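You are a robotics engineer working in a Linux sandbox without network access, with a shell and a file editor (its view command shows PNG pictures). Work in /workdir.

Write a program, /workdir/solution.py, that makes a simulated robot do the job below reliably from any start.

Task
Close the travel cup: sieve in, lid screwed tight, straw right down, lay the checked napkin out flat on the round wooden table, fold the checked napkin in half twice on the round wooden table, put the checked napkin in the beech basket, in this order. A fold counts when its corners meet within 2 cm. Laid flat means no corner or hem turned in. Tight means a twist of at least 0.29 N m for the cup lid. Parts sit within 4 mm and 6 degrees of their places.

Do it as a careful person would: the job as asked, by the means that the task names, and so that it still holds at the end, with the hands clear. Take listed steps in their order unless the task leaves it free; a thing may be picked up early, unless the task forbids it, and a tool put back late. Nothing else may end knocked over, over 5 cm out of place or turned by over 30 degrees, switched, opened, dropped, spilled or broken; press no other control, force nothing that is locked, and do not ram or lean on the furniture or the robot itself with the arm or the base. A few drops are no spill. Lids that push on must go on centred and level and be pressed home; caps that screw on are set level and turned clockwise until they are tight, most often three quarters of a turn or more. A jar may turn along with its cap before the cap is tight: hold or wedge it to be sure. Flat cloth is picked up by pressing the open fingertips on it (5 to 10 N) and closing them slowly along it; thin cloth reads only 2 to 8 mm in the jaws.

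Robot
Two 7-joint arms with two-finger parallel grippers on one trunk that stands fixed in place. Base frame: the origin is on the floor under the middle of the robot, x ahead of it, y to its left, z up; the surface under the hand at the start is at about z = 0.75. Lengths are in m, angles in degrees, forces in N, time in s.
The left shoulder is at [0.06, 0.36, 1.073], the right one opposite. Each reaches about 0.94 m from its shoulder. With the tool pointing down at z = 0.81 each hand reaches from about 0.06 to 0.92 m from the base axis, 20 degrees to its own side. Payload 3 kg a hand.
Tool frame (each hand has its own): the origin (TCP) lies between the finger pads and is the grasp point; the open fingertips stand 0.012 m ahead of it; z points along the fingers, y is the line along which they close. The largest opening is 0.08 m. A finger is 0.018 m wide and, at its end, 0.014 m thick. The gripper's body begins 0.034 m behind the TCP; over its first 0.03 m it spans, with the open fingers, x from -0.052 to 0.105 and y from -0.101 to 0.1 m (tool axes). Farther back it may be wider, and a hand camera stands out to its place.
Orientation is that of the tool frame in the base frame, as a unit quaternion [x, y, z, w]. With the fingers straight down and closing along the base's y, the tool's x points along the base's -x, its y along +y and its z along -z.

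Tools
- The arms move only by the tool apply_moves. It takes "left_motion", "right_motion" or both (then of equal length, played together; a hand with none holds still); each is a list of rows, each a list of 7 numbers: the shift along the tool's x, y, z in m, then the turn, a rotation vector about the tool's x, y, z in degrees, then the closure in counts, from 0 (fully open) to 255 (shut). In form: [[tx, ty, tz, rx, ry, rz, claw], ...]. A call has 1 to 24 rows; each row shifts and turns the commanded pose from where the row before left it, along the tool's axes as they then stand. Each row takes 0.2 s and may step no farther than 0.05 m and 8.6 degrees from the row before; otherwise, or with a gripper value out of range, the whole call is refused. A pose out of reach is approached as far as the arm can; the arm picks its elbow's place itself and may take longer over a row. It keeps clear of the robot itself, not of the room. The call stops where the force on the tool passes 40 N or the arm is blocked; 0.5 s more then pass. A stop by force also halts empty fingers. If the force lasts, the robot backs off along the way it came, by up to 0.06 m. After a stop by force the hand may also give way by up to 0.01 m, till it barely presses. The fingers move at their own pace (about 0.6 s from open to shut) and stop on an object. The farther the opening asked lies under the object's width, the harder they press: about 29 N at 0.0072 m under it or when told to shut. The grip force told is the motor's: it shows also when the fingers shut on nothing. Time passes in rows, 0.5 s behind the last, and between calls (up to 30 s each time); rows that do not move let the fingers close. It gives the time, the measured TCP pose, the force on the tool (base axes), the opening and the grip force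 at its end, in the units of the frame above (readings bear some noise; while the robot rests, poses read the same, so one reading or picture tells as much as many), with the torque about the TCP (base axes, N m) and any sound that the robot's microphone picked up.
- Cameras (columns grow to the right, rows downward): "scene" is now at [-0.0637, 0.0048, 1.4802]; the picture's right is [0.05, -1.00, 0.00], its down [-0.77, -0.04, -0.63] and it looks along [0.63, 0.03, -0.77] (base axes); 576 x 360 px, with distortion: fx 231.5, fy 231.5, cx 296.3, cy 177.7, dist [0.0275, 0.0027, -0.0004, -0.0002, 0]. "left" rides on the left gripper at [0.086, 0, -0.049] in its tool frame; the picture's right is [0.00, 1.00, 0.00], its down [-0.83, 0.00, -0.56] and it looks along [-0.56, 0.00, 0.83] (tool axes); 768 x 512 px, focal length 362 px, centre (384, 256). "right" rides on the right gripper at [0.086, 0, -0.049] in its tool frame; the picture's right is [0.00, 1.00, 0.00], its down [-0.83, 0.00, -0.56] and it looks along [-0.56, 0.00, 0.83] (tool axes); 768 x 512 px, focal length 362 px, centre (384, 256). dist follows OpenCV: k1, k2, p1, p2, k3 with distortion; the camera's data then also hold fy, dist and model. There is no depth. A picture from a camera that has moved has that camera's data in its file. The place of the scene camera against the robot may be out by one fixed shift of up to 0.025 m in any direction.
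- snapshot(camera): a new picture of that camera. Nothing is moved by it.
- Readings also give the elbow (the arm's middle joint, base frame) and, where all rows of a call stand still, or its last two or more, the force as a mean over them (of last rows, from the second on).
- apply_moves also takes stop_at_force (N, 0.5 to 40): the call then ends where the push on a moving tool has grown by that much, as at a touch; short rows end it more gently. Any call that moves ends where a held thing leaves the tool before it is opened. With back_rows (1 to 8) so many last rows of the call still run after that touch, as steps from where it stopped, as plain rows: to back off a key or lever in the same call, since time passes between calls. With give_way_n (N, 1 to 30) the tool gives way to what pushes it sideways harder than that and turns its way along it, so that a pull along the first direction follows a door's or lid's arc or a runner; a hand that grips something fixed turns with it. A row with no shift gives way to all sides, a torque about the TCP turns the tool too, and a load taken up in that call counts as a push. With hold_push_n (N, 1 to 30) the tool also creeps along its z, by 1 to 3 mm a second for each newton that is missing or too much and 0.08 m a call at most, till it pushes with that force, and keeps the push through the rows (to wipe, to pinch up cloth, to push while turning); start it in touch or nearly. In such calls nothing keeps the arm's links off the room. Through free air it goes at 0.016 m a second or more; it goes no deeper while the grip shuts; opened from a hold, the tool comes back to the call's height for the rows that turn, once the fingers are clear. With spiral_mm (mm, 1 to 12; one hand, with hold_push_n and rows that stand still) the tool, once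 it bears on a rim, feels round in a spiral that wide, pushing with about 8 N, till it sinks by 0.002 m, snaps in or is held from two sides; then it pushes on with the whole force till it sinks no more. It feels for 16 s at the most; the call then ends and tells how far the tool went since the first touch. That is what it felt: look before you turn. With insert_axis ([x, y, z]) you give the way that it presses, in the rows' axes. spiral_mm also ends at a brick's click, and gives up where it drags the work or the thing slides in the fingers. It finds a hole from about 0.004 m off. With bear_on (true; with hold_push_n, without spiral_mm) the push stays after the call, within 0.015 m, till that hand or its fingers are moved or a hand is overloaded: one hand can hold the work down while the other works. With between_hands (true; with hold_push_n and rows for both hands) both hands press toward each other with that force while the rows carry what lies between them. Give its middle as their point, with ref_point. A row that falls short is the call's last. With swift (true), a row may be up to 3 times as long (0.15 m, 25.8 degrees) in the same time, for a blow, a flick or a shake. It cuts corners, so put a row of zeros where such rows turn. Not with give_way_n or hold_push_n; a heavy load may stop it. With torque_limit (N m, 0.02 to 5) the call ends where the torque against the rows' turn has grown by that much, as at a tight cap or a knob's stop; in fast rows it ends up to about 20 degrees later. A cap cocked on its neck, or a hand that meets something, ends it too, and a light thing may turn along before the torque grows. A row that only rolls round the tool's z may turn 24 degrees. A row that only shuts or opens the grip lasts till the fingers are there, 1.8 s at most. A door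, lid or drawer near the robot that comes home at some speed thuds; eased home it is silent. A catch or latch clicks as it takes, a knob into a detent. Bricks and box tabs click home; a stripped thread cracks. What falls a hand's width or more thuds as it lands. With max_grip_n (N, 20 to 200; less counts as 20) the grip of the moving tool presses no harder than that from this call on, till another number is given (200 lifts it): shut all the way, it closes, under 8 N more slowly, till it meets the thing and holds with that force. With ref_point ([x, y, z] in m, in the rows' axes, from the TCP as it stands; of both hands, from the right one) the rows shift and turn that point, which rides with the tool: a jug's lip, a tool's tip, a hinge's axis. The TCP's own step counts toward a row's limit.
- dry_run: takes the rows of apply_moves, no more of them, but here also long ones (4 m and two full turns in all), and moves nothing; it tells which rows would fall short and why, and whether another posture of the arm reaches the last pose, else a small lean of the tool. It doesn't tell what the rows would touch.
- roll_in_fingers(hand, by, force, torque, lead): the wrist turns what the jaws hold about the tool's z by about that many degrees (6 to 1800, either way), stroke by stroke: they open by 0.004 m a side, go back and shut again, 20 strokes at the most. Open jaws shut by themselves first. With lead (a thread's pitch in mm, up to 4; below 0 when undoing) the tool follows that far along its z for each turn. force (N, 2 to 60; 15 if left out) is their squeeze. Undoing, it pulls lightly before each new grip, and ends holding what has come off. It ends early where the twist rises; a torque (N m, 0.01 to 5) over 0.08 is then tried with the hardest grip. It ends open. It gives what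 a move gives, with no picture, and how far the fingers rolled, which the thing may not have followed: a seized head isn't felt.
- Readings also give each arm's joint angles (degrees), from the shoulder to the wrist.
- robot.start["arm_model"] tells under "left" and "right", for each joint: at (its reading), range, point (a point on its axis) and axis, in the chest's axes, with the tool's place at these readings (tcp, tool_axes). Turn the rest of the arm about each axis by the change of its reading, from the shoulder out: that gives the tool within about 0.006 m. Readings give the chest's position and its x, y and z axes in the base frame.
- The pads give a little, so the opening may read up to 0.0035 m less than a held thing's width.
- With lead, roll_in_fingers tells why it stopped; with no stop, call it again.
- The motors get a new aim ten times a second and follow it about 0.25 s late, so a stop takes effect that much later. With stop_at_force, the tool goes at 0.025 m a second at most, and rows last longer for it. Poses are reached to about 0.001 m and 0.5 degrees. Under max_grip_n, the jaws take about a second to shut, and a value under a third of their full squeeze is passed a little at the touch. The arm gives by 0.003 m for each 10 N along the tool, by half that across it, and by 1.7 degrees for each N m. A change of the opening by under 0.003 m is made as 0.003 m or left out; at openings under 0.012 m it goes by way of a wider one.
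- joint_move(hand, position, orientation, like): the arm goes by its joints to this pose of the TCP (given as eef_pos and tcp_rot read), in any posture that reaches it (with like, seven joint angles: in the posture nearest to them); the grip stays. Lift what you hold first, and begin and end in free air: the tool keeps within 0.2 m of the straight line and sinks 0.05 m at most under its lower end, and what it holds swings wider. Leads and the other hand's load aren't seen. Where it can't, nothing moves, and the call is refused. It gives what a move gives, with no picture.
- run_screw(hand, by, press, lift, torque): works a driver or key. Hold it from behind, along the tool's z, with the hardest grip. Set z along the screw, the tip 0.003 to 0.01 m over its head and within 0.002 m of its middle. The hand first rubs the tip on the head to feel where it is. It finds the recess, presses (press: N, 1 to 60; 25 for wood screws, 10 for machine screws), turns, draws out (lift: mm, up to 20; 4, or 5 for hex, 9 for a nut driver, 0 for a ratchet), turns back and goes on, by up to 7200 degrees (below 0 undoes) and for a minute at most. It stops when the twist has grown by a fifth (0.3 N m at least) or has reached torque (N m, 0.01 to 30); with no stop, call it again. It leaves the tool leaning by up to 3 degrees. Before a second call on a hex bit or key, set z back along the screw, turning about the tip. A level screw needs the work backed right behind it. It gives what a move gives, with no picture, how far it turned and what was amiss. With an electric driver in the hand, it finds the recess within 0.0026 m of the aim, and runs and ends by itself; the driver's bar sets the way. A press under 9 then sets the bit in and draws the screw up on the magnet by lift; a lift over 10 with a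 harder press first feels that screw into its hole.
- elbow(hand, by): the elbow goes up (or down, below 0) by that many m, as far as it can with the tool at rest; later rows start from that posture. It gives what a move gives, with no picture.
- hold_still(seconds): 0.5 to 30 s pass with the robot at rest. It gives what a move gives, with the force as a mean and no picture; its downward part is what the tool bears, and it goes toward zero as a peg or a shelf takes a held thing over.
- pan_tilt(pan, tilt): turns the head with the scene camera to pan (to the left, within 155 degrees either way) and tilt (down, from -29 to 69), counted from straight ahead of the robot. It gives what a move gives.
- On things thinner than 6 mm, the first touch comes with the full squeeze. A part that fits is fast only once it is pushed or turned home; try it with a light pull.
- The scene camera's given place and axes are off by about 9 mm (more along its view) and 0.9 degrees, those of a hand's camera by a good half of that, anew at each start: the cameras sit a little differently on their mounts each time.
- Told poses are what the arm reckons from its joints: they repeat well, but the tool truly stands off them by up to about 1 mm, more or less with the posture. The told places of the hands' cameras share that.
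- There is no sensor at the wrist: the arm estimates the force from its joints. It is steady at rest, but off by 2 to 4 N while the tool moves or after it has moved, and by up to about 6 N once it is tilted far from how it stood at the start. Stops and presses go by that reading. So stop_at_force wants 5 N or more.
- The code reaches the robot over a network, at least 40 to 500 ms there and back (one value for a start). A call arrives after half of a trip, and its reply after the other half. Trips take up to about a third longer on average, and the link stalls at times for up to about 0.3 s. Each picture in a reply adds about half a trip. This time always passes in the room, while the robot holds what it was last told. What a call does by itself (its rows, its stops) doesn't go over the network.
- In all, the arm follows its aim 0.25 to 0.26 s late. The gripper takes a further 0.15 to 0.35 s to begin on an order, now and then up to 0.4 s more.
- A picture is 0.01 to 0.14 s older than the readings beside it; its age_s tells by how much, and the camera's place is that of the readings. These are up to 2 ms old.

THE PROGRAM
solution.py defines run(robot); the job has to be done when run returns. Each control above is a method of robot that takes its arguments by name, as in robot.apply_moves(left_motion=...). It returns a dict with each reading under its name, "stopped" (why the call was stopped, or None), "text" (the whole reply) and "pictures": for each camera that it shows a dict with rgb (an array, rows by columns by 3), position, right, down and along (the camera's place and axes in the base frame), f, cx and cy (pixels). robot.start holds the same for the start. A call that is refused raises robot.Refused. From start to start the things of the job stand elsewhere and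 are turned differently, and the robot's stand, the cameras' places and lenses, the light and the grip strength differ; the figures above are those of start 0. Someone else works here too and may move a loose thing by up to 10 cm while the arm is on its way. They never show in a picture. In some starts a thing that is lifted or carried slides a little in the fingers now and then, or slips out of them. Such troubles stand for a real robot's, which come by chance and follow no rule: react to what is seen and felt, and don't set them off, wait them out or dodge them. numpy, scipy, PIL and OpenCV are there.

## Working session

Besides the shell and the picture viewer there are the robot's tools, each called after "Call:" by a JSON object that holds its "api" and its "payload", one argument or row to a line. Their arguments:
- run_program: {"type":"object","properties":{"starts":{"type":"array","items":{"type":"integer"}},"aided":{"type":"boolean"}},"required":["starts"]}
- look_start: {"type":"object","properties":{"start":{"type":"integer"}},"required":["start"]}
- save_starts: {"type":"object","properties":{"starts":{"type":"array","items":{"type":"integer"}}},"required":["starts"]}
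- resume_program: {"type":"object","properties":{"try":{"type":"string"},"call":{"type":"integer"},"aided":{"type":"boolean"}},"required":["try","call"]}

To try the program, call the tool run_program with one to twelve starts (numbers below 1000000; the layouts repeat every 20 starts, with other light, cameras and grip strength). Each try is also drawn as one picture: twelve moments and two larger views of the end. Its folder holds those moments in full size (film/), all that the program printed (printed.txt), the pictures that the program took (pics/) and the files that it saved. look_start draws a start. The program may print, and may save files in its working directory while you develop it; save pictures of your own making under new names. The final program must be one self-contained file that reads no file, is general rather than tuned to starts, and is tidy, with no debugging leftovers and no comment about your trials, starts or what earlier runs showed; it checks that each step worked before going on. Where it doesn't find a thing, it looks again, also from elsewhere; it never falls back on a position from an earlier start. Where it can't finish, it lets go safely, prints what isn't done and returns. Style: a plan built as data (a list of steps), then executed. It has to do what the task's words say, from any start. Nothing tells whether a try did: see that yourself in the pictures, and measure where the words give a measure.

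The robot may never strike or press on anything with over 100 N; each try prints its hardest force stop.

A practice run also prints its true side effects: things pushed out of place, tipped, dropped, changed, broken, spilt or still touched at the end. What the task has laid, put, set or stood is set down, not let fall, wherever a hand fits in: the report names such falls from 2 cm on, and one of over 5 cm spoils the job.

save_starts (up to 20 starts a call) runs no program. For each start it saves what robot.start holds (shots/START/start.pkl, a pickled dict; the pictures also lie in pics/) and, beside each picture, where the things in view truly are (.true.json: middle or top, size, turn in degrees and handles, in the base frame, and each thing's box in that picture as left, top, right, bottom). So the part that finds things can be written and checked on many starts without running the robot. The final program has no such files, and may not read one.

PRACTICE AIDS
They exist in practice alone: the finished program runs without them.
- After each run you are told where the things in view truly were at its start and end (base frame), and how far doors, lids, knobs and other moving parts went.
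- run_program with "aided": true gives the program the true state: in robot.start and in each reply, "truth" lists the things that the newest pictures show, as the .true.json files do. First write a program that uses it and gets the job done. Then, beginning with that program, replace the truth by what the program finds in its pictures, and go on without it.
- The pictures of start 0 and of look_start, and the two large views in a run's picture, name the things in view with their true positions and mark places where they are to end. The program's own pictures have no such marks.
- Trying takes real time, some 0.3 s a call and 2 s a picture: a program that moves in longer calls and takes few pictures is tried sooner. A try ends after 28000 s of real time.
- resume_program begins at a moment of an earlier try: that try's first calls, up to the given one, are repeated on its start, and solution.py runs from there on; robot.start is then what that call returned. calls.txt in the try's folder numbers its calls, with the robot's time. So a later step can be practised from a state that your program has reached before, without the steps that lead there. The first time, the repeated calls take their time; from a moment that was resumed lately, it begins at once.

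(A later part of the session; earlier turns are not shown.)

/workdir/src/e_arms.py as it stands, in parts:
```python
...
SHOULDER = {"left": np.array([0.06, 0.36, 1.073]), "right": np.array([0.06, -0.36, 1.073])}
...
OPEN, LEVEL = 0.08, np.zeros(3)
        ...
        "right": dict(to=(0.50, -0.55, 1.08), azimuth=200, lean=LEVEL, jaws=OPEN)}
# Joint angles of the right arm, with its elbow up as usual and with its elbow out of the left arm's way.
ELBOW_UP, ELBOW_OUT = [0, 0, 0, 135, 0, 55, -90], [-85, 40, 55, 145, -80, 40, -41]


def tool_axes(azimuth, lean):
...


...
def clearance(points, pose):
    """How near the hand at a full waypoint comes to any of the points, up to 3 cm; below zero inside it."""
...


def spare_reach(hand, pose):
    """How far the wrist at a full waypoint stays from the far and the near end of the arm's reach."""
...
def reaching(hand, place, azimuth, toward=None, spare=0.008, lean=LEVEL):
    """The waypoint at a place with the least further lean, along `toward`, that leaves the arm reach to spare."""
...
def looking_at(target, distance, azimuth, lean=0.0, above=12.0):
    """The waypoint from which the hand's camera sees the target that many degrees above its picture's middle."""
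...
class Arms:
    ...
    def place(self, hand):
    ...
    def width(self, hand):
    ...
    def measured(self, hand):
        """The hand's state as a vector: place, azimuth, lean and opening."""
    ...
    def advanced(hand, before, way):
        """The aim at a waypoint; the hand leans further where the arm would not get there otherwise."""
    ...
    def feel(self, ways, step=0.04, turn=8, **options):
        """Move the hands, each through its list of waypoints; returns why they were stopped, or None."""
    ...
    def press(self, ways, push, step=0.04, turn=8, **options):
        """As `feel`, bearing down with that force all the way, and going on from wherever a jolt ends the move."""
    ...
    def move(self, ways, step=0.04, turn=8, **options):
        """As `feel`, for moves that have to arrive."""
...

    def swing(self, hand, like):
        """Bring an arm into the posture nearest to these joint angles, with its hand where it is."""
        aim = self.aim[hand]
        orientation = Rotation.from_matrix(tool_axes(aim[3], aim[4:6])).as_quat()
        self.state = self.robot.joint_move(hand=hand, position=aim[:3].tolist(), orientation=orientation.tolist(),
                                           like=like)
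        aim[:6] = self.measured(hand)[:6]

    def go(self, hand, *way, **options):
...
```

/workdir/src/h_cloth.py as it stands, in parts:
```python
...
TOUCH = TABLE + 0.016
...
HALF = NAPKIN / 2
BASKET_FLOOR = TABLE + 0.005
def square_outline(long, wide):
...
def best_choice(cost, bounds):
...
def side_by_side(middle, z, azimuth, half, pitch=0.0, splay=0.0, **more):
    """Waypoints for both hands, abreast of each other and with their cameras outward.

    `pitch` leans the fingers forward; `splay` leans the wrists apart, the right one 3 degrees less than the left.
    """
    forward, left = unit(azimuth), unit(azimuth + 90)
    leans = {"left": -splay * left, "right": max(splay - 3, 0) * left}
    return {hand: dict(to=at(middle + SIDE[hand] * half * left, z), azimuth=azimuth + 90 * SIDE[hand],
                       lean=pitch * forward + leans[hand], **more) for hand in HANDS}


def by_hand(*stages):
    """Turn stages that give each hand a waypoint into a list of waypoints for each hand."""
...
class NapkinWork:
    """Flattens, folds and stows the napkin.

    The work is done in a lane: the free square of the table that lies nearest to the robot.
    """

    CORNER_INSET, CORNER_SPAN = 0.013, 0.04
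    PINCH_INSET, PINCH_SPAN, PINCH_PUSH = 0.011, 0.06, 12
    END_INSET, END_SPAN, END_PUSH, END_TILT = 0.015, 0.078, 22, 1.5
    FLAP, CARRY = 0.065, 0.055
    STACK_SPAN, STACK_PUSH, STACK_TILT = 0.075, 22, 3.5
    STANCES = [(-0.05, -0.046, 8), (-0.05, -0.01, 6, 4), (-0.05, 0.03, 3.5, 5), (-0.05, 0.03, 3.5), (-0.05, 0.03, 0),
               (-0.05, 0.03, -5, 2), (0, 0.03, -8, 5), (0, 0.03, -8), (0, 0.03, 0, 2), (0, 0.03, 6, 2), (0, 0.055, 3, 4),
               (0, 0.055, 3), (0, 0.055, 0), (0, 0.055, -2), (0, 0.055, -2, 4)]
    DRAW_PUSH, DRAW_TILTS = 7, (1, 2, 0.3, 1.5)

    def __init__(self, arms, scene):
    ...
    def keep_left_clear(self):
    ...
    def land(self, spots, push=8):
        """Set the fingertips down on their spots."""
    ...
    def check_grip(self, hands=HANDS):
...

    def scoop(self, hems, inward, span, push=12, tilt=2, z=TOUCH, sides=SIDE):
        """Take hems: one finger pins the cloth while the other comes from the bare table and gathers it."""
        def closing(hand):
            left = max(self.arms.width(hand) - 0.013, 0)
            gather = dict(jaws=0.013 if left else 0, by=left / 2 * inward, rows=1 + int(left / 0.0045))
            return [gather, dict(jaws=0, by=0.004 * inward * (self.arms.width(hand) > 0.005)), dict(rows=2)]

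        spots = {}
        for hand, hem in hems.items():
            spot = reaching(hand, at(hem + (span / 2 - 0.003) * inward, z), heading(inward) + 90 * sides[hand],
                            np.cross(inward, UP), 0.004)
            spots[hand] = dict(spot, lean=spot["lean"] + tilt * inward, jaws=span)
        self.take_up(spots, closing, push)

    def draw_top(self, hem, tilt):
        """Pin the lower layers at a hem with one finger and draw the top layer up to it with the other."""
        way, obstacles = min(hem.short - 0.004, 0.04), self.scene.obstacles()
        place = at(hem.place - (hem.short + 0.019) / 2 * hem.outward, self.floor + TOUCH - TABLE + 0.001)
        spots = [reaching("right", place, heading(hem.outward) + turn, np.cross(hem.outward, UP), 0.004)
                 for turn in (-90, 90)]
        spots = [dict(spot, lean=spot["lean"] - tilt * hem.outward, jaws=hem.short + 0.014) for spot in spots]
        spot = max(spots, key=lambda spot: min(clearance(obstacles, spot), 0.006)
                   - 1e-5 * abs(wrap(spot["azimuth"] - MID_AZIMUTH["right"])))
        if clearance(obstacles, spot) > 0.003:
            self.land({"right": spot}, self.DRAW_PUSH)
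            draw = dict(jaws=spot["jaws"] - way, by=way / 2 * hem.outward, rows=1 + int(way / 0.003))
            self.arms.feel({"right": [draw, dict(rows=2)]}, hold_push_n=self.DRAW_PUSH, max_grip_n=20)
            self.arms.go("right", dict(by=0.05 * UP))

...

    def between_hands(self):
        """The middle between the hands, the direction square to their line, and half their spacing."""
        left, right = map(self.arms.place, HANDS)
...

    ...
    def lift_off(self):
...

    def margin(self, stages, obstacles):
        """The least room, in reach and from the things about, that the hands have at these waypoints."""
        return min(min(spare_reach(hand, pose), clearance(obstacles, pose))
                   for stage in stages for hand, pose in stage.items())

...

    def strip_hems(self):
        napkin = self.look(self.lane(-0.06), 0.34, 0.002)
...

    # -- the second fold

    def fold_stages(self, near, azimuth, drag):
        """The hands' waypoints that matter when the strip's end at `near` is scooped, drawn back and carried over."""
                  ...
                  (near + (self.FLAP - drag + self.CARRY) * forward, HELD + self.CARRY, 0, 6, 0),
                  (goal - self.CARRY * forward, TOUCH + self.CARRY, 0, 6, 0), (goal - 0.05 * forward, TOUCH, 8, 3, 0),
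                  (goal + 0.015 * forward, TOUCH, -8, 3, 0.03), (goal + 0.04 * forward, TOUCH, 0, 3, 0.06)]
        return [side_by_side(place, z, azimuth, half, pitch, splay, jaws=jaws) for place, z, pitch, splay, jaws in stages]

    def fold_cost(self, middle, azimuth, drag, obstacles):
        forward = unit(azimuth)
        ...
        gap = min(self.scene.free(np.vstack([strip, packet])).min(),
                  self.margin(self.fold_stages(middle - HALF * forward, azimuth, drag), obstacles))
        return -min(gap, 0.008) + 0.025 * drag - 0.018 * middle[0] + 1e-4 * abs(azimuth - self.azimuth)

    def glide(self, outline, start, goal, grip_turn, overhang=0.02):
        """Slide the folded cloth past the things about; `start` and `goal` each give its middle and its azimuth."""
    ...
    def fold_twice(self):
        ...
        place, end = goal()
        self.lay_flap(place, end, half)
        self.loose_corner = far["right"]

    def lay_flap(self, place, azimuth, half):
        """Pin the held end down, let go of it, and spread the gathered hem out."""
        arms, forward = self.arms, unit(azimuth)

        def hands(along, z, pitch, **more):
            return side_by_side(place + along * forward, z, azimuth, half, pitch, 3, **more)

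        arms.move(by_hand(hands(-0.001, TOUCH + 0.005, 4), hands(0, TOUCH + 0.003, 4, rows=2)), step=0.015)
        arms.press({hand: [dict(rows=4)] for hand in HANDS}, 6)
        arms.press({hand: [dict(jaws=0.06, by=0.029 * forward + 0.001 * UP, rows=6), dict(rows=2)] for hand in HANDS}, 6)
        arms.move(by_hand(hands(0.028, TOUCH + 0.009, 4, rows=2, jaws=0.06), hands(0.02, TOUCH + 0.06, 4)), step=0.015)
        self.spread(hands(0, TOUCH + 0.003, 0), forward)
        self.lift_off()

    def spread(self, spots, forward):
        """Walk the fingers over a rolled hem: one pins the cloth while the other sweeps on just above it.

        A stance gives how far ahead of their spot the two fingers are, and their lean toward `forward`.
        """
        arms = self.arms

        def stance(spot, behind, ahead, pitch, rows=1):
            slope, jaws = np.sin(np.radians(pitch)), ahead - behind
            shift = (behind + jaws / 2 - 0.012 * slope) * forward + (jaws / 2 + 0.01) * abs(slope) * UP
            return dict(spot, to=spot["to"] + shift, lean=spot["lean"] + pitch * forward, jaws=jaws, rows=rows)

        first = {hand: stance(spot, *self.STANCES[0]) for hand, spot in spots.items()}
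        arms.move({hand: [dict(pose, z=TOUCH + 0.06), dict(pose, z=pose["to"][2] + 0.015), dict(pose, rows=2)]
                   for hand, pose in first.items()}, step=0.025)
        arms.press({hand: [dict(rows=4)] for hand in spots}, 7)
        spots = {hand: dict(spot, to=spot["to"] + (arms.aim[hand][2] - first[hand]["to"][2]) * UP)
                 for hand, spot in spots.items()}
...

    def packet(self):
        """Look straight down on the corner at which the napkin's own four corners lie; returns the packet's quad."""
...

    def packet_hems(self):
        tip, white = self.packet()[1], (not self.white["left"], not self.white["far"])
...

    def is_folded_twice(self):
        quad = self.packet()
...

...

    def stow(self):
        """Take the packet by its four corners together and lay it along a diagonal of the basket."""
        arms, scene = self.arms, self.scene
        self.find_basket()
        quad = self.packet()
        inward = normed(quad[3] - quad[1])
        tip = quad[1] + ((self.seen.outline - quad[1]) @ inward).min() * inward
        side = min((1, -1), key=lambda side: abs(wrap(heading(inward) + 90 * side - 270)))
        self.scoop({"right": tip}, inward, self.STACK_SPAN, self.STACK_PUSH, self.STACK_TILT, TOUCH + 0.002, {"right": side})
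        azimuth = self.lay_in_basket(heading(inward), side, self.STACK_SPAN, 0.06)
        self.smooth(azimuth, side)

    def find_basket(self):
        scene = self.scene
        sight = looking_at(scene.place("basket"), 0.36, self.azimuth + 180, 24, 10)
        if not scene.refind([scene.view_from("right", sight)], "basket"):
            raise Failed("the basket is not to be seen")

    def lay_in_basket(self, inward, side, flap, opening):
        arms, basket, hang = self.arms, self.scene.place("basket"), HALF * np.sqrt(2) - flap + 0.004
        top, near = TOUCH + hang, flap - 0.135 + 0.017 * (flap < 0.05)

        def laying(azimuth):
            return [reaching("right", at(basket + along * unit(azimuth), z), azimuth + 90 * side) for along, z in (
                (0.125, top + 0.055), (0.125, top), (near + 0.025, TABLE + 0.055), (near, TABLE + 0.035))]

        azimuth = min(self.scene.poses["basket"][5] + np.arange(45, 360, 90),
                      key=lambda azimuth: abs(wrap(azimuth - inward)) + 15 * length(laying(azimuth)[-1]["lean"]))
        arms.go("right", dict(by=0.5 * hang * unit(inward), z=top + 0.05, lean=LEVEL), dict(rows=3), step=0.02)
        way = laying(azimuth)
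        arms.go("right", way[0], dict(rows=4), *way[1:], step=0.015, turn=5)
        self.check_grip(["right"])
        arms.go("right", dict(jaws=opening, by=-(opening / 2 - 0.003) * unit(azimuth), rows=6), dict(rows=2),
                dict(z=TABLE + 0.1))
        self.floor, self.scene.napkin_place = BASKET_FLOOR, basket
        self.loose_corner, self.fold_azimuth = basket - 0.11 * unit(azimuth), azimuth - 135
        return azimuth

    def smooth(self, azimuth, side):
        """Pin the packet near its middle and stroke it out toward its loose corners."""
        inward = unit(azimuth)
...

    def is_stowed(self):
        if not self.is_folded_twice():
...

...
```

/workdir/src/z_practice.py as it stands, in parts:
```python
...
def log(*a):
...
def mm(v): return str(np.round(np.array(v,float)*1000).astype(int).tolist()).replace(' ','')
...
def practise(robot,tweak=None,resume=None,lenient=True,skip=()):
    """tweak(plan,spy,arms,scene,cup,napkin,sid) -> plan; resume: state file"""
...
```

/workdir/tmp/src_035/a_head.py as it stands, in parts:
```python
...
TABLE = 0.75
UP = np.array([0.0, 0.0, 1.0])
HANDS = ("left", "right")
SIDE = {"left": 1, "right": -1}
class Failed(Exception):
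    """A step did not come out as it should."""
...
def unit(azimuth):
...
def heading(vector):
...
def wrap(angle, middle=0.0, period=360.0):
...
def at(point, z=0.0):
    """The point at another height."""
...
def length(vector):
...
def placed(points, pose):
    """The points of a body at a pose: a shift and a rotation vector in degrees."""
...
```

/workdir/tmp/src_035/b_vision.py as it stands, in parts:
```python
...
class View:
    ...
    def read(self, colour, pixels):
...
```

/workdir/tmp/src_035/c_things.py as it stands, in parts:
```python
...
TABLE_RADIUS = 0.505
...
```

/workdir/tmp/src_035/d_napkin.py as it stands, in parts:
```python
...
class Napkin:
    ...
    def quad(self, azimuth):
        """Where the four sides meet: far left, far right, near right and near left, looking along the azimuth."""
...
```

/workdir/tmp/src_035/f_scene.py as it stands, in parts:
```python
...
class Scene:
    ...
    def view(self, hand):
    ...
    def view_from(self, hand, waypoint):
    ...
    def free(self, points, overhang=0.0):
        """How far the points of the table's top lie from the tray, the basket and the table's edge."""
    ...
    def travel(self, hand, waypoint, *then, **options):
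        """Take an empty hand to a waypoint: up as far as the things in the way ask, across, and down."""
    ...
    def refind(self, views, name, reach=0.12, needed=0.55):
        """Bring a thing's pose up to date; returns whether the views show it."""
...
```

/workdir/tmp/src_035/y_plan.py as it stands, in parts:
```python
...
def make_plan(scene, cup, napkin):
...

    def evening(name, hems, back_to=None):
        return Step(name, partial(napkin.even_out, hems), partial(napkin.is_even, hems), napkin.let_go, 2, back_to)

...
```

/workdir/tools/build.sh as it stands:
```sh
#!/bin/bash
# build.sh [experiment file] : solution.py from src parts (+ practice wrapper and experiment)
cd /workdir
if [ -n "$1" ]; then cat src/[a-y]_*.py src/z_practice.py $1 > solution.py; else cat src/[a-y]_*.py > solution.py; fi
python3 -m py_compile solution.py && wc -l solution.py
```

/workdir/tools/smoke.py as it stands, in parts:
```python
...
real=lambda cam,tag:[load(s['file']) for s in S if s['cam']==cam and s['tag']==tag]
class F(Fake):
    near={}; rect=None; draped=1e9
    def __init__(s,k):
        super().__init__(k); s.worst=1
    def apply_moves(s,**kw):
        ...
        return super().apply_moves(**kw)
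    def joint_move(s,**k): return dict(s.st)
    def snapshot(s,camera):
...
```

View /workdir/tmp/m.png

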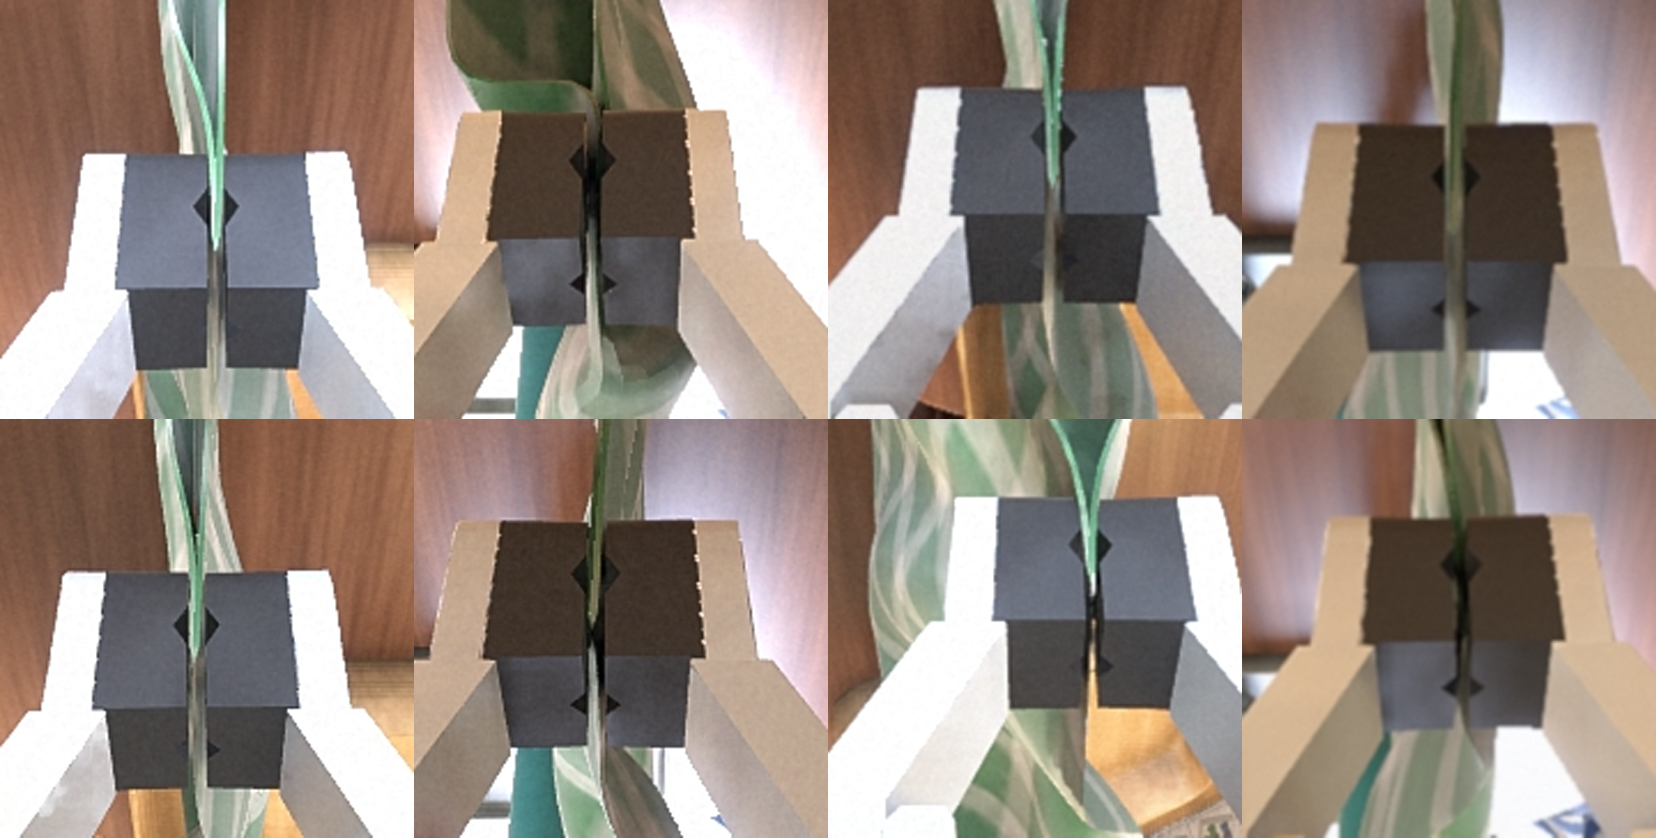

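```bash
cd /workdir; cp -r src tmp/src_037; python3 - <<'E'
import re
p='src/h_cloth.py'; s=open(p).read()
def cut(a,b,new=''):
    global s
    i=s.index(a); j=s.index(b,i); s=s[:i]+new+s[j:]
def rep(a,b):
    global s
    assert s.count(a)==1,(a,s.count(a)); s=s.replace(a,b)
cut("    END_INSET, END_SPAN","\n    def __init__",'''    END_INSET, END_SPAN, END_PUSH, END_TILT = 0.015, 0.078, 22, 0.7
    FLAP, CARRY = 0.065, 0.055
    STROKE_PUSH = 14
    UNROLL = [(-0.05, -0.046, 0.8), (-0.05, -0.015, 0.8, 4), (-0.05, 0.03, 10, 6), (-0.05, 0.03, 10)]
    IRON = [(-0.05, 0.03, 0, 3), (-0.05, 0.03, -5, 2), (0, 0.03, -8, 5), (0, 0.03, -8), (0, 0.03, 0.8, 2),
            (0, 0.06, 0.8, 4), (0, 0.06, -1, 2), (0, 0.06, -1, 3)]
    OVERHANG, EDGE_LEAN, EDGE_GAP = 0.044, 50, 0.012
''')
cut("    def draw_top(","    def between_hands")
cut("    def strip_hems(","    # -- the second fold")
cut("    def packet_hems(","    def is_folded_twice")
rep("def scoop(self, hems, inward, span, push=12, tilt=2, z=TOUCH, sides=SIDE):","def scoop(self, hems, inward, span, push=12, tilt=2, z=TOUCH):")
rep("90 * sides[hand],","90 * SIDE[hand],")
rep('''    def margin(self, stages, obstacles):
        """The least room, in reach and from the things about, that the hands have at these waypoints."""
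        return min(min(spare_reach(hand, pose), clearance(obstacles, pose))''','''    def margin(self, stages, obstacles, berth=0.0):
        """The least room, in reach and beyond a berth from the things about, that the hands have at these waypoints."""
        return min(min(spare_reach(hand, pose), clearance(obstacles, pose) - berth)''')
rep('''(goal - self.CARRY * forward, TOUCH + self.CARRY, 0, 6, 0), (goal - 0.05 * forward, TOUCH, 8, 3, 0),
                  (goal + 0.015 * forward, TOUCH, -8, 3, 0.03), (goal + 0.04 * forward, TOUCH, 0, 3, 0.06)]''',
'''(goal - self.CARRY * forward, TOUCH + self.CARRY, 0, 6, 0), (goal + 0.02 * forward, TOUCH, 4, 3, 0.04),
                  (goal + 0.02 * forward, TOUCH + 0.05, 4, 3, 0.04)]''')
rep("self.margin(self.fold_stages(middle - HALF * forward, azimuth, drag), obstacles))","self.margin(self.fold_stages(middle - HALF * forward, azimuth, drag), obstacles, 0.012))")
rep('''        self.lay_flap(place, end, half)
        self.loose_corner = far["right"]
''','''        self.lay_flap(place, end, half)
        self.loose_corner = far["right"]
        self.keep_left_clear()
        for across in (0, half - 0.005, -half):
            self.stroke(place + across * unit(end + 90), end, self.UNROLL + self.IRON)
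''')
cut("    def lay_flap(","    def packet(self)",'''    def lay_flap(self, place, azimuth, half):
        """Pin the held end down and let go of it; the gathered hem is left as a roll."""
        arms, forward = self.arms, unit(azimuth)

        def hands(along, z, **more):
            return side_by_side(place + along * forward, z, azimuth, half, 4, 3, **more)

        arms.move(by_hand(hands(-0.001, TOUCH + 0.005), hands(0, TOUCH + 0.003, rows=2)), step=0.015)
        arms.press({hand: [dict(rows=4)] for hand in HANDS}, 6)
        arms.press({hand: [dict(jaws=0.04, by=0.019 * forward + 0.001 * UP, rows=4), dict(rows=2)] for hand in HANDS}, 6)
        arms.move(by_hand(hands(0.018, TOUCH + 0.009, rows=2, jaws=0.04), hands(0.018, TOUCH + 0.06)), step=0.015)
        self.lift_off()

    def stroke(self, place, azimuth, stances):
        """Walk the right hand's fingers over the cloth: one pins it while the other strokes on.

        A stance gives how far ahead of the place the two fingers are, and their lean toward the azimuth.
        """
        arms, forward = self.arms, unit(azimuth)

        def stance(z, behind, ahead, pitch, rows=1):
            slope, jaws = np.sin(np.radians(pitch)), ahead - behind
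            shift = (behind + jaws / 2 - 0.012 * slope) * forward + (jaws / 2 + 0.01) * abs(slope) * UP
            return dict(to=at(place, z) + shift, azimuth=azimuth - 90, lean=pitch * forward, jaws=jaws, rows=rows)

        self.land({"right": stance(TOUCH + 0.003, *stances[0])}, self.STROKE_PUSH)
        z = arms.aim["right"][2] - stance(0, *stances[0])["to"][2]
        arms.press({"right": [stance(z, *key) for key in stances[1:]]}, self.STROKE_PUSH)
        arms.go("right", dict(by=0.01 * UP), dict(z=TOUCH + 0.06))

''')
cut("    def stow(self):","    def is_stowed",'''    def stow(self):
        """Take the packet by its four corners together and lay it along a diagonal of the basket."""
        self.find_basket()
        edge, inward = self.slide_to_edge(self.packet())
        self.take_at_edge(edge, inward)
        self.lay_in_basket(inward)

    def find_basket(self):
        scene = self.scene
        sight = looking_at(scene.place("basket"), 0.36, self.azimuth + 180, 24, 10)
        if not scene.refind([scene.view_from("right", sight)], "basket"):
            raise Failed("the basket is not to be seen")

    def under_edge(self, edge, inward, out, height, jaws=OPEN, **more):
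        """The waypoint with the right hand's lower fingertip that far outside the table's edge and above it."""
        pose = dict(azimuth=inward + 90, lean=self.EDGE_LEAN * unit(inward), jaws=jaws, **more)
        tip = edge - out * unit(inward) + height * UP
        return dict(pose, to=tip + tool_axes(pose["azimuth"], pose["lean"]) @ (0, jaws / 2, -0.012))

    def slide_to_edge(self, quad):
        """Slide the packet till its loose corners hang over the table's edge; returns that place and the way in."""
        table, square = self.scene.place("table"), square_outline(HALF + 0.008, HALF + 0.008)
        to_middle, toward = length(quad[1] - quad.mean(0)), heading(SHOULDER["right"] - table)

        def layout(bearing, skew):
            edge, inward = table + TABLE_RADIUS * unit(bearing), bearing - 180 + skew
            return edge, inward, edge + (to_middle - self.OVERHANG) * unit(inward)

        def cost(choice):
            edge, inward, middle = layout(*choice)
            room = self.scene.free(placed(square, np.r_[middle, 0, 0, inward - 135]), 0.08).min()
            reach = spare_reach("right", self.under_edge(edge, inward, 0.045, 0))
            return -min(room, 0.012) - 0.15 * min(reach, 0.08) + 5e-5 * abs(choice[1])

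        edge, inward, middle = layout(*best_choice(cost, [(toward % 360 + 5, toward % 360 + 45), (-10, 18)]))
        start = (quad.mean(0), self.fold_azimuth)
        self.glide(square, start, (middle, wrap(inward - 135, self.fold_azimuth - 90)), 225, 0.08)
        return edge, inward

    def take_at_edge(self, edge, inward):
        """Hook the lower finger under the hanging corners, raise them and shut the jaws on them."""
        arms, at_edge = self.arms, partial(self.under_edge, edge, inward)
        self.scene.travel("right", dict(to=edge + 0.2 * UP + 0.05 * unit(inward), azimuth=inward + 90, jaws=OPEN))
        arms.swing("right", ELBOW_IN, at_edge(0.03, 0.11))
        arms.go("right", at_edge(0.045, 0.05), at_edge(0.048, -0.052), dict(rows=1))
        arms.feel({"right": [at_edge(0.007, -0.052)]}, stop_at_force=6)
        arms.go("right", at_edge(0.008, -0.03), at_edge(0.01, -0.012), at_edge(self.EDGE_GAP, 0.002), dict(rows=1),
                step=0.008)
        arms.go("right", at_edge(self.EDGE_GAP, 0.002, 0.013, rows=10), at_edge(self.EDGE_GAP, 0.002, 0), dict(rows=2),
                max_grip_n=200)
        arms.go("right", dict(by=0.04 * UP + 0.005 * unit(inward)), step=0.015)
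        self.check_grip(["right"])

    def lay_in_basket(self, inward):
        arms, basket, flap = self.arms, self.scene.place("basket"), self.OVERHANG - self.EDGE_GAP
        hang = HALF * np.sqrt(2) - flap + 0.004
        top, near = TOUCH + hang, flap - 0.105

        def laying(azimuth):
            return [reaching("right", at(basket + along * unit(azimuth), z), azimuth + 90) for along, z in (
                (0.135, top + 0.055), (0.135, top), (near + 0.025, TABLE + 0.055), (near, TABLE + 0.035))]

        azimuth = wrap(self.scene.poses["basket"][5] + 45, inward, 90)
        arms.go("right", dict(by=0.5 * hang * unit(inward), z=top + 0.05, lean=LEVEL), dict(rows=3), step=0.02)
        way = laying(azimuth)
        arms.go("right", way[0], dict(rows=4), *way[1:], step=0.015, turn=5)
        self.check_grip(["right"])
        arms.go("right", dict(jaws=0.03, by=-0.012 * unit(azimuth), rows=6), dict(rows=2), dict(z=TABLE + 0.1))
        self.floor, self.scene.napkin_place = BASKET_FLOOR, basket
        self.loose_corner, self.fold_azimuth = basket - 0.12 * unit(azimuth), azimuth - 135

''')
open(p,'w').write(s)
p='src/e_arms.py'; s=open(p).read()
cut("    def swing(","    def go(",'''    def swing(self, hand, like, waypoint=None):
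        """Bring an arm into the posture nearest to these joint angles, with its hand at a waypoint or where it is."""
        aim = self.aim[hand] = self.advanced(hand, self.aim[hand], waypoint or {})
        orientation = Rotation.from_matrix(tool_axes(aim[3], aim[4:6])).as_quat()
        try:
            self.state = self.robot.joint_move(hand=hand, position=aim[:3].tolist(), orientation=orientation.tolist(),
                                               like=like)
        finally:
            aim[:6] = self.measured(hand)[:6]

''')
rep('''# Joint angles of the right arm, with its elbow up as usual and with its elbow out of the left arm's way.
ELBOW_UP, ELBOW_OUT = [0, 0, 0, 135, 0, 55, -90], [-85, 40, 55, 145, -80, 40, -41]
''','''# Joint angles of the right arm: its elbow up as usual, out of the left arm's way, and inward for work at the table's edge.
ELBOW_UP, ELBOW_OUT = [0, 0, 0, 135, 0, 55, -90], [-85, 40, 55, 145, -80, 40, -41]
ELBOW_IN = [5, 20, -50, 148, 90, 65, -72]
''')
open(p,'w').write(s)
p='src/y_plan.py'; s=open(p).read()
cut("    def evening(","    return [")
s=''.join(l for l in s.splitlines(True) if 'evening(' not in l)
open(p,'w').write(s)
E
sed -n 60,100p tools/smoke.py; grep -n "def wrap" -A4 src/a_head.py
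cat > tmp/x38.py <<'E'

C0=[(-.05,-.046,.8),(-.05,-.015,.8,4),(-.05,.03,.8,6),(-.05,.03,.8)]
C1=[(-.05,-.046,.8),(-.05,-.015,.8,4),(-.05,.03,10,6),(-.05,.03,10)]
C2=[(-.05,-.046,.8),(-.05,-.022,.8,3),(-.05,.005,12,4),(-.05,.03,16,4),(-.05,.03,16)]
# unroll stroke, wipe (hands, height), order of strokes
V={0:(C0,'',0,'mlr'),2:(C1,'',0,'mlr'),3:(C2,'',0,'mlr'),6:(C1,'r',.016,'mlr'),8:(C0,'lr',.016,'mlr'),14:(C1,'lr',.011,'mlr'),
   1:(C1,'',0,'rlr'),4:(C0,'',0,'rlr'),5:(C2,'',0,'mlr'),9:(C1,'lr',.021,'mlr'),10:(C1,'',0,'mlr'),15:(C0,'r',.011,'mlr')}
def virtual(scene):
    ob=scene.obstacles
    def obstacles(*but):
        keep=dict(scene.poses); real=ob(*but)
        if 'cup' not in keep: return real
        for nm,z in(('sieve',.889),('lid',.893),('straw',.948)): scene.poses[nm]=np.r_[at(scene.place('cup'),z),0,0,0]
        both=np.vstack([ob(*but),real[real[:,2]>.9]]); scene.poses.update(keep); return both
    scene.obstacles=obstacles; scene.watch=lambda *a:None
def tweak(plan,spy,arms,scene,cup,n,sid):
    unroll,wipe,height,order=V[sid]; virtual(scene); K={}
    def rel(tag,hand='right'):
        scene.view(hand); T=spy.T; f=unit(K['az']); log('REL',tag,mm([[(p-T[0])@f,(p-T[0])@np.cross(UP,f),p[2]-.751] for p in T[1:]]),'A',mm((T[0]+spy.O-K['place'])@f))
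    def lay_flap(place,azimuth,half):
        K.update(place=place,az=azimuth,half=half,i=0); forward=unit(azimuth)
        def hands(along,z,**more): return side_by_side(place+along*forward,z,azimuth,half,4,3,**more)
        arms.move(by_hand(hands(-.001,TOUCH+.005),hands(0,TOUCH+.003,rows=2)),step=.015)
        arms.press({h:[dict(rows=4)] for h in HANDS},6); rel('pinned')
        W=[h for h in HANDS if h[0] in wipe and clearance(scene.obstacles(),dict(hands(.075,TOUCH+.02)[h],jaws=.06))>.003]; log('WIPE',W)
        J={h:.06 if h in W else .04 for h in HANDS}
        arms.press({h:[dict(jaws=J[h],by=(J[h]/2-.001)*forward+.001*UP,rows=5),dict(rows=2)] for h in HANDS},6); rel('open'); scene.view('left')
        if W:
            arms.move({h:[hands(.029+a,TOUCH+.004+b*height,jaws=.06,rows=2)[h] for a,b in((0,.25),(.012,.65),(.028,1),(.045,1.1))] for h in W},step=.015); rel('wiped'); scene.view('left')
        arms.move({h:[dict(by=.005*UP,rows=2),dict(z=TOUCH+.06)] for h in HANDS},step=.015)
        n.lift_off()
    def stroke(place,azimuth,stances):
        i=K['i']; K['i']+=1; forward=unit(azimuth); place=K['place']+{'m':0,'l':K['half']-.005,'r':-K['half']}[order[i]]*unit(azimuth+90)
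        def stance(z,behind,ahead,pitch,rows=1):
            slope,jaws=np.sin(np.radians(pitch)),ahead-behind
            shift=(behind+jaws/2-.012*slope)*forward+(jaws/2+.01)*abs(slope)*UP
            return dict(to=at(place,z)+shift,azimuth=azimuth-90,lean=pitch*forward,jaws=jaws,rows=rows)
        n.land({'right':stance(TOUCH+.003,*unroll[0])},n.STROKE_PUSH); rel(order[i]+'0')
        z=arms.aim['right'][2]-stance(0,*unroll[0])['to'][2]
        for j,part in enumerate((unroll[1:2],unroll[2:],n.IRON)):
            arms.press({'right':[stance(z,*k) for k in part]},n.STROKE_PUSH); z=arms.aim['right'][2]-stance(0,*part[-1])['to'][2]; rel(order[i]+str(j+1))
        arms.go('right',dict(by=.01*UP),dict(z=TOUCH+.06)); rel(order[i]+'up')
        if i<2: scene.view_from('right',looking_at(K['place']+.02*forward,.24,270,10,10))
    def cg(hands=HANDS):
        if not all(.0008<arms.width(h)<.016 for h in hands): raise Failed('the cloth is not in the jaws')
        if n.loose_corner is not None: scene.view('right')
    take=n.take_at_edge
    def tk(edge,inward):
        log('EDGE',mm(edge-spy.O),round(inward)); scene.view_from('right',looking_at(edge+.03*unit(inward),.3,inward+90,24,10)); take(edge,inward)
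    n.lay_flap,n.stroke,n.check_grip,n.take_at_edge=lay_flap,stroke,cg,tk
    return plan
def run(robot): practise(robot,tweak,skip=SKIP)
SKIP=('sieve','lid','straw','even')
E
tools/build.sh tmp/x38.py
```

```text
    if np.linalg.norm(v.position-self.arms.place(hand)-self.arms.axes(hand)@[0.086,0,-0.049])>0.018: v.fingers=[]
    return v
G['Scene'].view=vw
init=G['NapkinWork'].__init__
def ini(self,*a): init(self,*a); G['NW']=self
G['NapkinWork'].__init__=ini; tc=G['Napkin'].top_corner; cnt=[0]
def top(self,tip,inward,w):
    tc(self,tip,inward,w); cnt[0]+=1; big=cnt[0]%12; return tip+(.02 if big<5 else .004)*G['unit'](inward[0])+(.012 if big<7 else .002)*G['unit'](inward[1]),.9
G['Napkin'].top_corner=top
import glob
def survey(self):
    self.__dict__.update(pickle.load(open(glob.glob(f'/workdir/runs/032_start{k}/state_flat_*.pkl')[0],'rb'))['scene']); self.travel('left',G['PARK']['left'])
G['Scene'].survey=survey
def flatten(self): self.choose_lane(); f.draped=0; self.look()
G['NapkinWork'].flatten=flatten
G['SKIP']=G.get('SKIP') or ('sieve','lid','straw'); t=time.time(); G['run'](f); print('\nrobot time',round(f.st['time']),'cpu',round(time.time()-t))
for k_,v_ in f.near.items(): print('NEAR',k_,v_)
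if len(sys.argv)>2: n=G['NW']; print(n.seen.quad(0)-O,n.seen.whole,n.seen.checks,{k:np.round(v[:3]-O,3) for k,v in n.scene.poses.items()})
39:def wrap(angle, middle=0.0, period=360.0):
40-    return (angle - middle + period / 2) % period - period / 2 + middle
41-
42-
43-def at(point, z=0.0):
1885 solution.py
```

```bash
cd /workdir; sed -i "s/    def joint_move(s,\*\*k): return dict(s.st)/    def joint_move(s,**k): s.st[k['hand']+'_eef_pos']=np.array(k['position']); s.st[k['hand']+'_tcp_rot']=np.array(k['orientation']); return dict(s.st)/" tools/smoke.py; sed -i "s/scene.view(hand); T=spy.T; f=unit/scene.view(hand); T=spy.T if spy.T is not None else np.zeros((4,3)); f=unit/" tmp/x38.py; cat tools/fake.py | head -30; tools/build.sh tmp/x38.py; for k in 0 10 15 1; do python3 tools/smoke.py $k 2>&1 | tail -12 | cut -c1-200; grep -E "SAY|EDGE|WIPE|Error|lay_flap" tmp/dry/log.txt | cut -c1-200 | grep -v PIC | head -12; done
```

```text
import pickle,numpy as np,sys,glob,json
from scipy.spatial.transform import Rotation as Rot
sys.path.insert(0,'/workdir/tools'); from vis import load
class Fake:
    class Refused(Exception): pass
    def __init__(s,k=0):
        s.start=pickle.load(open(f'/workdir/shots/{k}/start.pkl','rb')); s.start['truth']=json.load(open(f'/workdir/shots/{k}/pics/000_scene.true.json'))['things']; s.st=dict(s.start,stopped=None,text='')
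    def apply_moves(s,**k):
        for h in('left','right'):
            if h+'_motion' not in k: continue
            p=np.array(s.st[h+'_eef_pos']); R=Rot.from_quat(s.st[h+'_tcp_rot']); assert 1<=len(k[h+'_motion'])<=24
            for r in k[h+'_motion']:
                assert np.linalg.norm(r[:3])<=0.05 and (np.linalg.norm(r[3:6])<=8.6 or np.linalg.norm(r[3:5])<1e-6),r
                p=p+R.apply(r[:3]); R=R*Rot.from_rotvec(r[3:6],degrees=True)
            s.st[h+'_eef_pos']=p.tolist(); s.st[h+'_tcp_rot']=R.as_quat().tolist(); s.st[h+'_width']=max(0.002,0.08*(1-r[6]/255))
        s.st['time']+=0.5+0.2*len(k[h+'_motion'] if h+'_motion' in k else k['left_motion']); return dict(s.st)
    def snapshot(s,camera): return dict(text='',pictures={camera:s.pic},truth=s.truth())
1885 solution.py

robot time 194 cpu 14
NEAR l:follow<travel<land<take_up<fold_once (0.0095, '[550,-211,835]')
NEAR l:follow<land<take_up<fold_once (0.0075, '[550,-211,767]')
NEAR r:follow<land<take_up<fold_once (0.0065, '[550,-521,777]')
NEAR l:follow<press<land<take_up<fold_once (0.0075, '[550,-211,767]')
NEAR r:follow<press<land<take_up<fold_once (0.0065, '[550,-521,767]')
NEAR l:follow<take_up<fold_once (0.0079, '[550,-211,767]')
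NEAR r:follow<take_up<fold_once (0.0065, '[550,-521,767]')
NEAR l:follow<carry<fold_once (0.01, '[550,-212,851]')
NEAR r:follow<carry<fold_once (0.009, '[550,-520,796]')
SAY 0
SAY undone 0 t 3
#41 t83 lay_flap<fold_twice l[530,-275,769] F[0,0,0] T0.0 w0.002 g0 q[11,-6,6,121,1,65,17] r[531,-413,769] F[0,0,0] T0.0 w0.002 g0 q[5,-18,8,128,3,71,13]  
#42 t84 lay_flap<fold_twice l[530,-275,769] F[0,0,0] T0.0 w0.002 g0 q[11,-6,6,121,1,65,17] r[531,-413,769] F[0,0,0] T0.0 w0.002 g0 q[5,-18,8,128,3,71,13]  
WIPE []
#44 t86 lay_flap<fold_twice l[549,-274,770] F[0,0,0] T0.0 w0.03984313725490196 g0 q[11,-6,6,121,1,65,17] r[550,-413,770] F[0,0,0] T0.0 w0.03984313725490196 g0 q[5,-18,8,128,3,71,13]  
#47 t88 lay_flap<fold_twice l[549,-274,828] F[0,0,0] T0.0 w0.03984313725490196 g0 q[11,-6,6,121,1,65,17] r[550,-413,828] F[0,0,0] T0.0 w0.03984313725490196 g0 q[5,-18,8,128,3,71,13]  
#48 t89 lift_off<lay_flap<fold_twice l[521,-246,968] F[0,0,0] T0.0 w0.03984313725490196 g0 q[11,-6,6,121,1,65,17] r[521,-441,968] F[0,0,0] T0.0 w0.03984313725490196 g0 q[5,-18,8,128,3,71,13]  
EDGE [370,-585,750] 29
SAY undone 0 t 194
REACH right -0.001 [ 0.385 -0.615  0.834] ['stow', 'lay_in_basket', 'go', 'move', 'feel', 'follow', 'call']

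robot time 193 cpu 18
NEAR l:follow<travel<land<take_up<fold_once (0.0063, '[549,-210,835]')
NEAR l:follow<land<take_up<fold_once (0.0063, '[549,-210,811]')
NEAR r:follow<land<take_up<fold_once (0.0056, '[549,-520,777]')
NEAR l:follow<press<land<take_up<fold_once (0.0063, '[549,-210,767]')
NEAR r:follow<press<land<take_up<fold_once (0.0056, '[549,-520,767]')
NEAR l:follow<take_up<fold_once (0.0063, '[549,-210,767]')
NEAR r:follow<take_up<fold_once (0.0056, '[549,-520,767]')
NEAR l:follow<carry<fold_once (0.0068, '[549,-211,796]')
NEAR r:follow<carry<fold_once (0.0081, '[549,-519,796]')
SAY 10
SAY undone 0 t 3
#40 t80 lay_flap<fold_twice l[674,-342,769] F[0,0,0] T0.0 w0.002 g0 q[6,-15,6,134,2,61,10] r[673,-481,769] F[0,0,0] T0.0 w0.002 g0 q[8,11,5,101,-1,69,13]  
#41 t82 lay_flap<fold_twice l[674,-342,769] F[0,0,0] T0.0 w0.002 g0 q[6,-15,6,134,2,61,10] r[673,-481,769] F[0,0,0] T0.0 w0.002 g0 q[8,11,5,101,-1,69,13]  
WIPE []
#43 t84 lay_flap<fold_twice l[693,-342,770] F[0,0,0] T0.0 w0.03984313725490196 g0 q[6,-15,6,134,2,61,10] r[692,-481,770] F[0,0,0] T0.0 w0.03984313725490196 g0 q[8,11,5,101,-1,69,13]  
#46 t85 lay_flap<fold_twice l[693,-342,828] F[0,0,0] T0.0 w0.03984313725490196 g0 q[6,-15,6,134,2,61,10] r[692,-481,828] F[0,0,0] T0.0 w0.03984313725490196 g0 q[8,11,5,101,-1,69,13]  
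#47 t87 lift_off<lay_flap<fold_twice l[665,-314,968] F[0,0,0] T0.0 w0.03984313725490196 g0 q[6,-15,6,134,2,61,10] r[664,-509,968] F[0,0,0] T0.0 w0.03984313725490196 g0 q[8,11,5,101,-1,69,13]  
EDGE [386,-615,750] 45
SAY undone 0 t 193

robot time 211 cpu 18
NEAR l:follow<travel<land<take_up<fold_once (0.0065, '[513,-209,835]')
NEAR l:follow<land<take_up<fold_once (0.0065, '[513,-209,767]')
NEAR r:follow<land<take_up<fold_once (0.0056, '[513,-519,767]')
NEAR l:follow<press<land<take_up<fold_once (0.0065, '[513,-209,767]')
NEAR r:follow<press<land<take_up<fold_once (0.0056, '[513,-519,767]')
NEAR l:follow<take_up<fold_once (0.0065, '[513,-209,782]')
NEAR r:follow<take_up<fold_once (0.0111, '[513,-519,767]')
NEAR l:follow<carry<fold_once (0.007, '[513,-210,851]')
SAY 15
SAY undone 0 t 3
#50 t96 lay_flap<fold_twice l[485,-229,769] F[0,0,0] T0.0 w0.002 g0 q[12,-11,6,134,1,56,17] r[485,-368,769] F[0,0,0] T0.0 w0.002 g0 q[9,1,5,111,0,68,14]  
#51 t97 lay_flap<fold_twice l[485,-229,769] F[0,0,0] T0.0 w0.002 g0 q[12,-11,6,134,1,56,17] r[485,-368,769] F[0,0,0] T0.0 w0.002 g0 q[9,1,5,111,0,68,14]  
WIPE ['right']
#53 t99 lay_flap<fold_twice l[504,-229,770] F[0,0,0] T0.0 w0.03984313725490196 g0 q[12,-11,6,134,1,56,17] r[514,-368,770] F[0,0,0] T0.0 w0.05992156862745098 g0 q[9,1,5,111,0,68,14]  
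#56 t101 lay_flap<fold_twice r[559,-368,784] F[0,0,0] T0.0 w0.05992156862745098 g0 q[9,1,5,111,0,68,14]  
#59 t103 lay_flap<fold_twice l[504,-229,828] F[0,0,0] T0.0 w0.03984313725490196 g0 q[12,-11,6,134,1,56,17] r[559,-368,826] F[0,0,0] T0.0 w0.05992156862745098 g0 q[9,1,5,111,0,68,14]  
#60 t105 lift_off<lay_flap<fold_twice l[475,-201,968] F[0,0,0] T0.0 w0.03984313725490196 g0 q[12,-11,6,134,1,56,17] r[531,-397,966] F[0,0,0] T0.0 w0.05992156862745098 g0 q[9,1,5,111,0,68,14]  
EDGE [360,-559,750] 21
SAY undone 0 t 211

robot time 194 cpu 15
NEAR l:follow<travel<land<take_up<fold_once (0.0071, '[548,-210,835]')
NEAR l:follow<land<take_up<fold_once (0.0071, '[548,-210,767]')
NEAR r:follow<land<take_up<fold_once (0.0069, '[548,-518,777]')
NEAR l:follow<press<land<take_up<fold_once (0.0071, '[548,-210,767]')
NEAR r:follow<press<land<take_up<fold_once (0.0069, '[548,-518,767]')
NEAR l:follow<take_up<fold_once (0.0071, '[548,-210,782]')
NEAR r:follow<take_up<fold_once (0.007, '[548,-518,767]')
NEAR l:follow<carry<fold_once (0.0076, '[548,-210,851]')
NEAR r:follow<carry<fold_once (0.0095, '[548,-518,796]')
SAY 1
SAY undone 0 t 3
#41 t83 lay_flap<fold_twice l[526,-271,769] F[0,0,0] T0.0 w0.002 g0 q[4,-32,4,144,3,68,7] r[527,-410,769] F[0,0,0] T0.0 w0.002 g0 q[17,14,5,103,-1,63,22]  
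#42 t84 lay_flap<fold_twice l[526,-271,769] F[0,0,0] T0.0 w0.002 g0 q[4,-32,4,144,3,68,7] r[527,-410,769] F[0,0,0] T0.0 w0.002 g0 q[17,14,5,103,-1,63,22]  
WIPE []
#44 t86 lay_flap<fold_twice l[545,-271,770] F[0,0,0] T0.0 w0.03984313725490196 g0 q[4,-32,4,144,3,68,7] r[546,-410,770] F[0,0,0] T0.0 w0.03984313725490196 g0 q[17,14,5,103,-1,63,22]  
#47 t87 lay_flap<fold_twice l[545,-271,828] F[0,0,0] T0.0 w0.03984313725490196 g0 q[4,-32,4,144,3,68,7] r[546,-410,828] F[0,0,0] T0.0 w0.03984313725490196 g0 q[17,14,5,103,-1,63,22]  
#48 t89 lift_off<lay_flap<fold_twice l[516,-243,968] F[0,0,0] T0.0 w0.03984313725490196 g0 q[4,-32,4,144,3,68,7] r[518,-438,968] F[0,0,0] T0.0 w0.03984313725490196 g0 q[17,14,5,103,-1,63,22]  
EDGE [379,-606,750] 39
SAY undone 0 t 194
```

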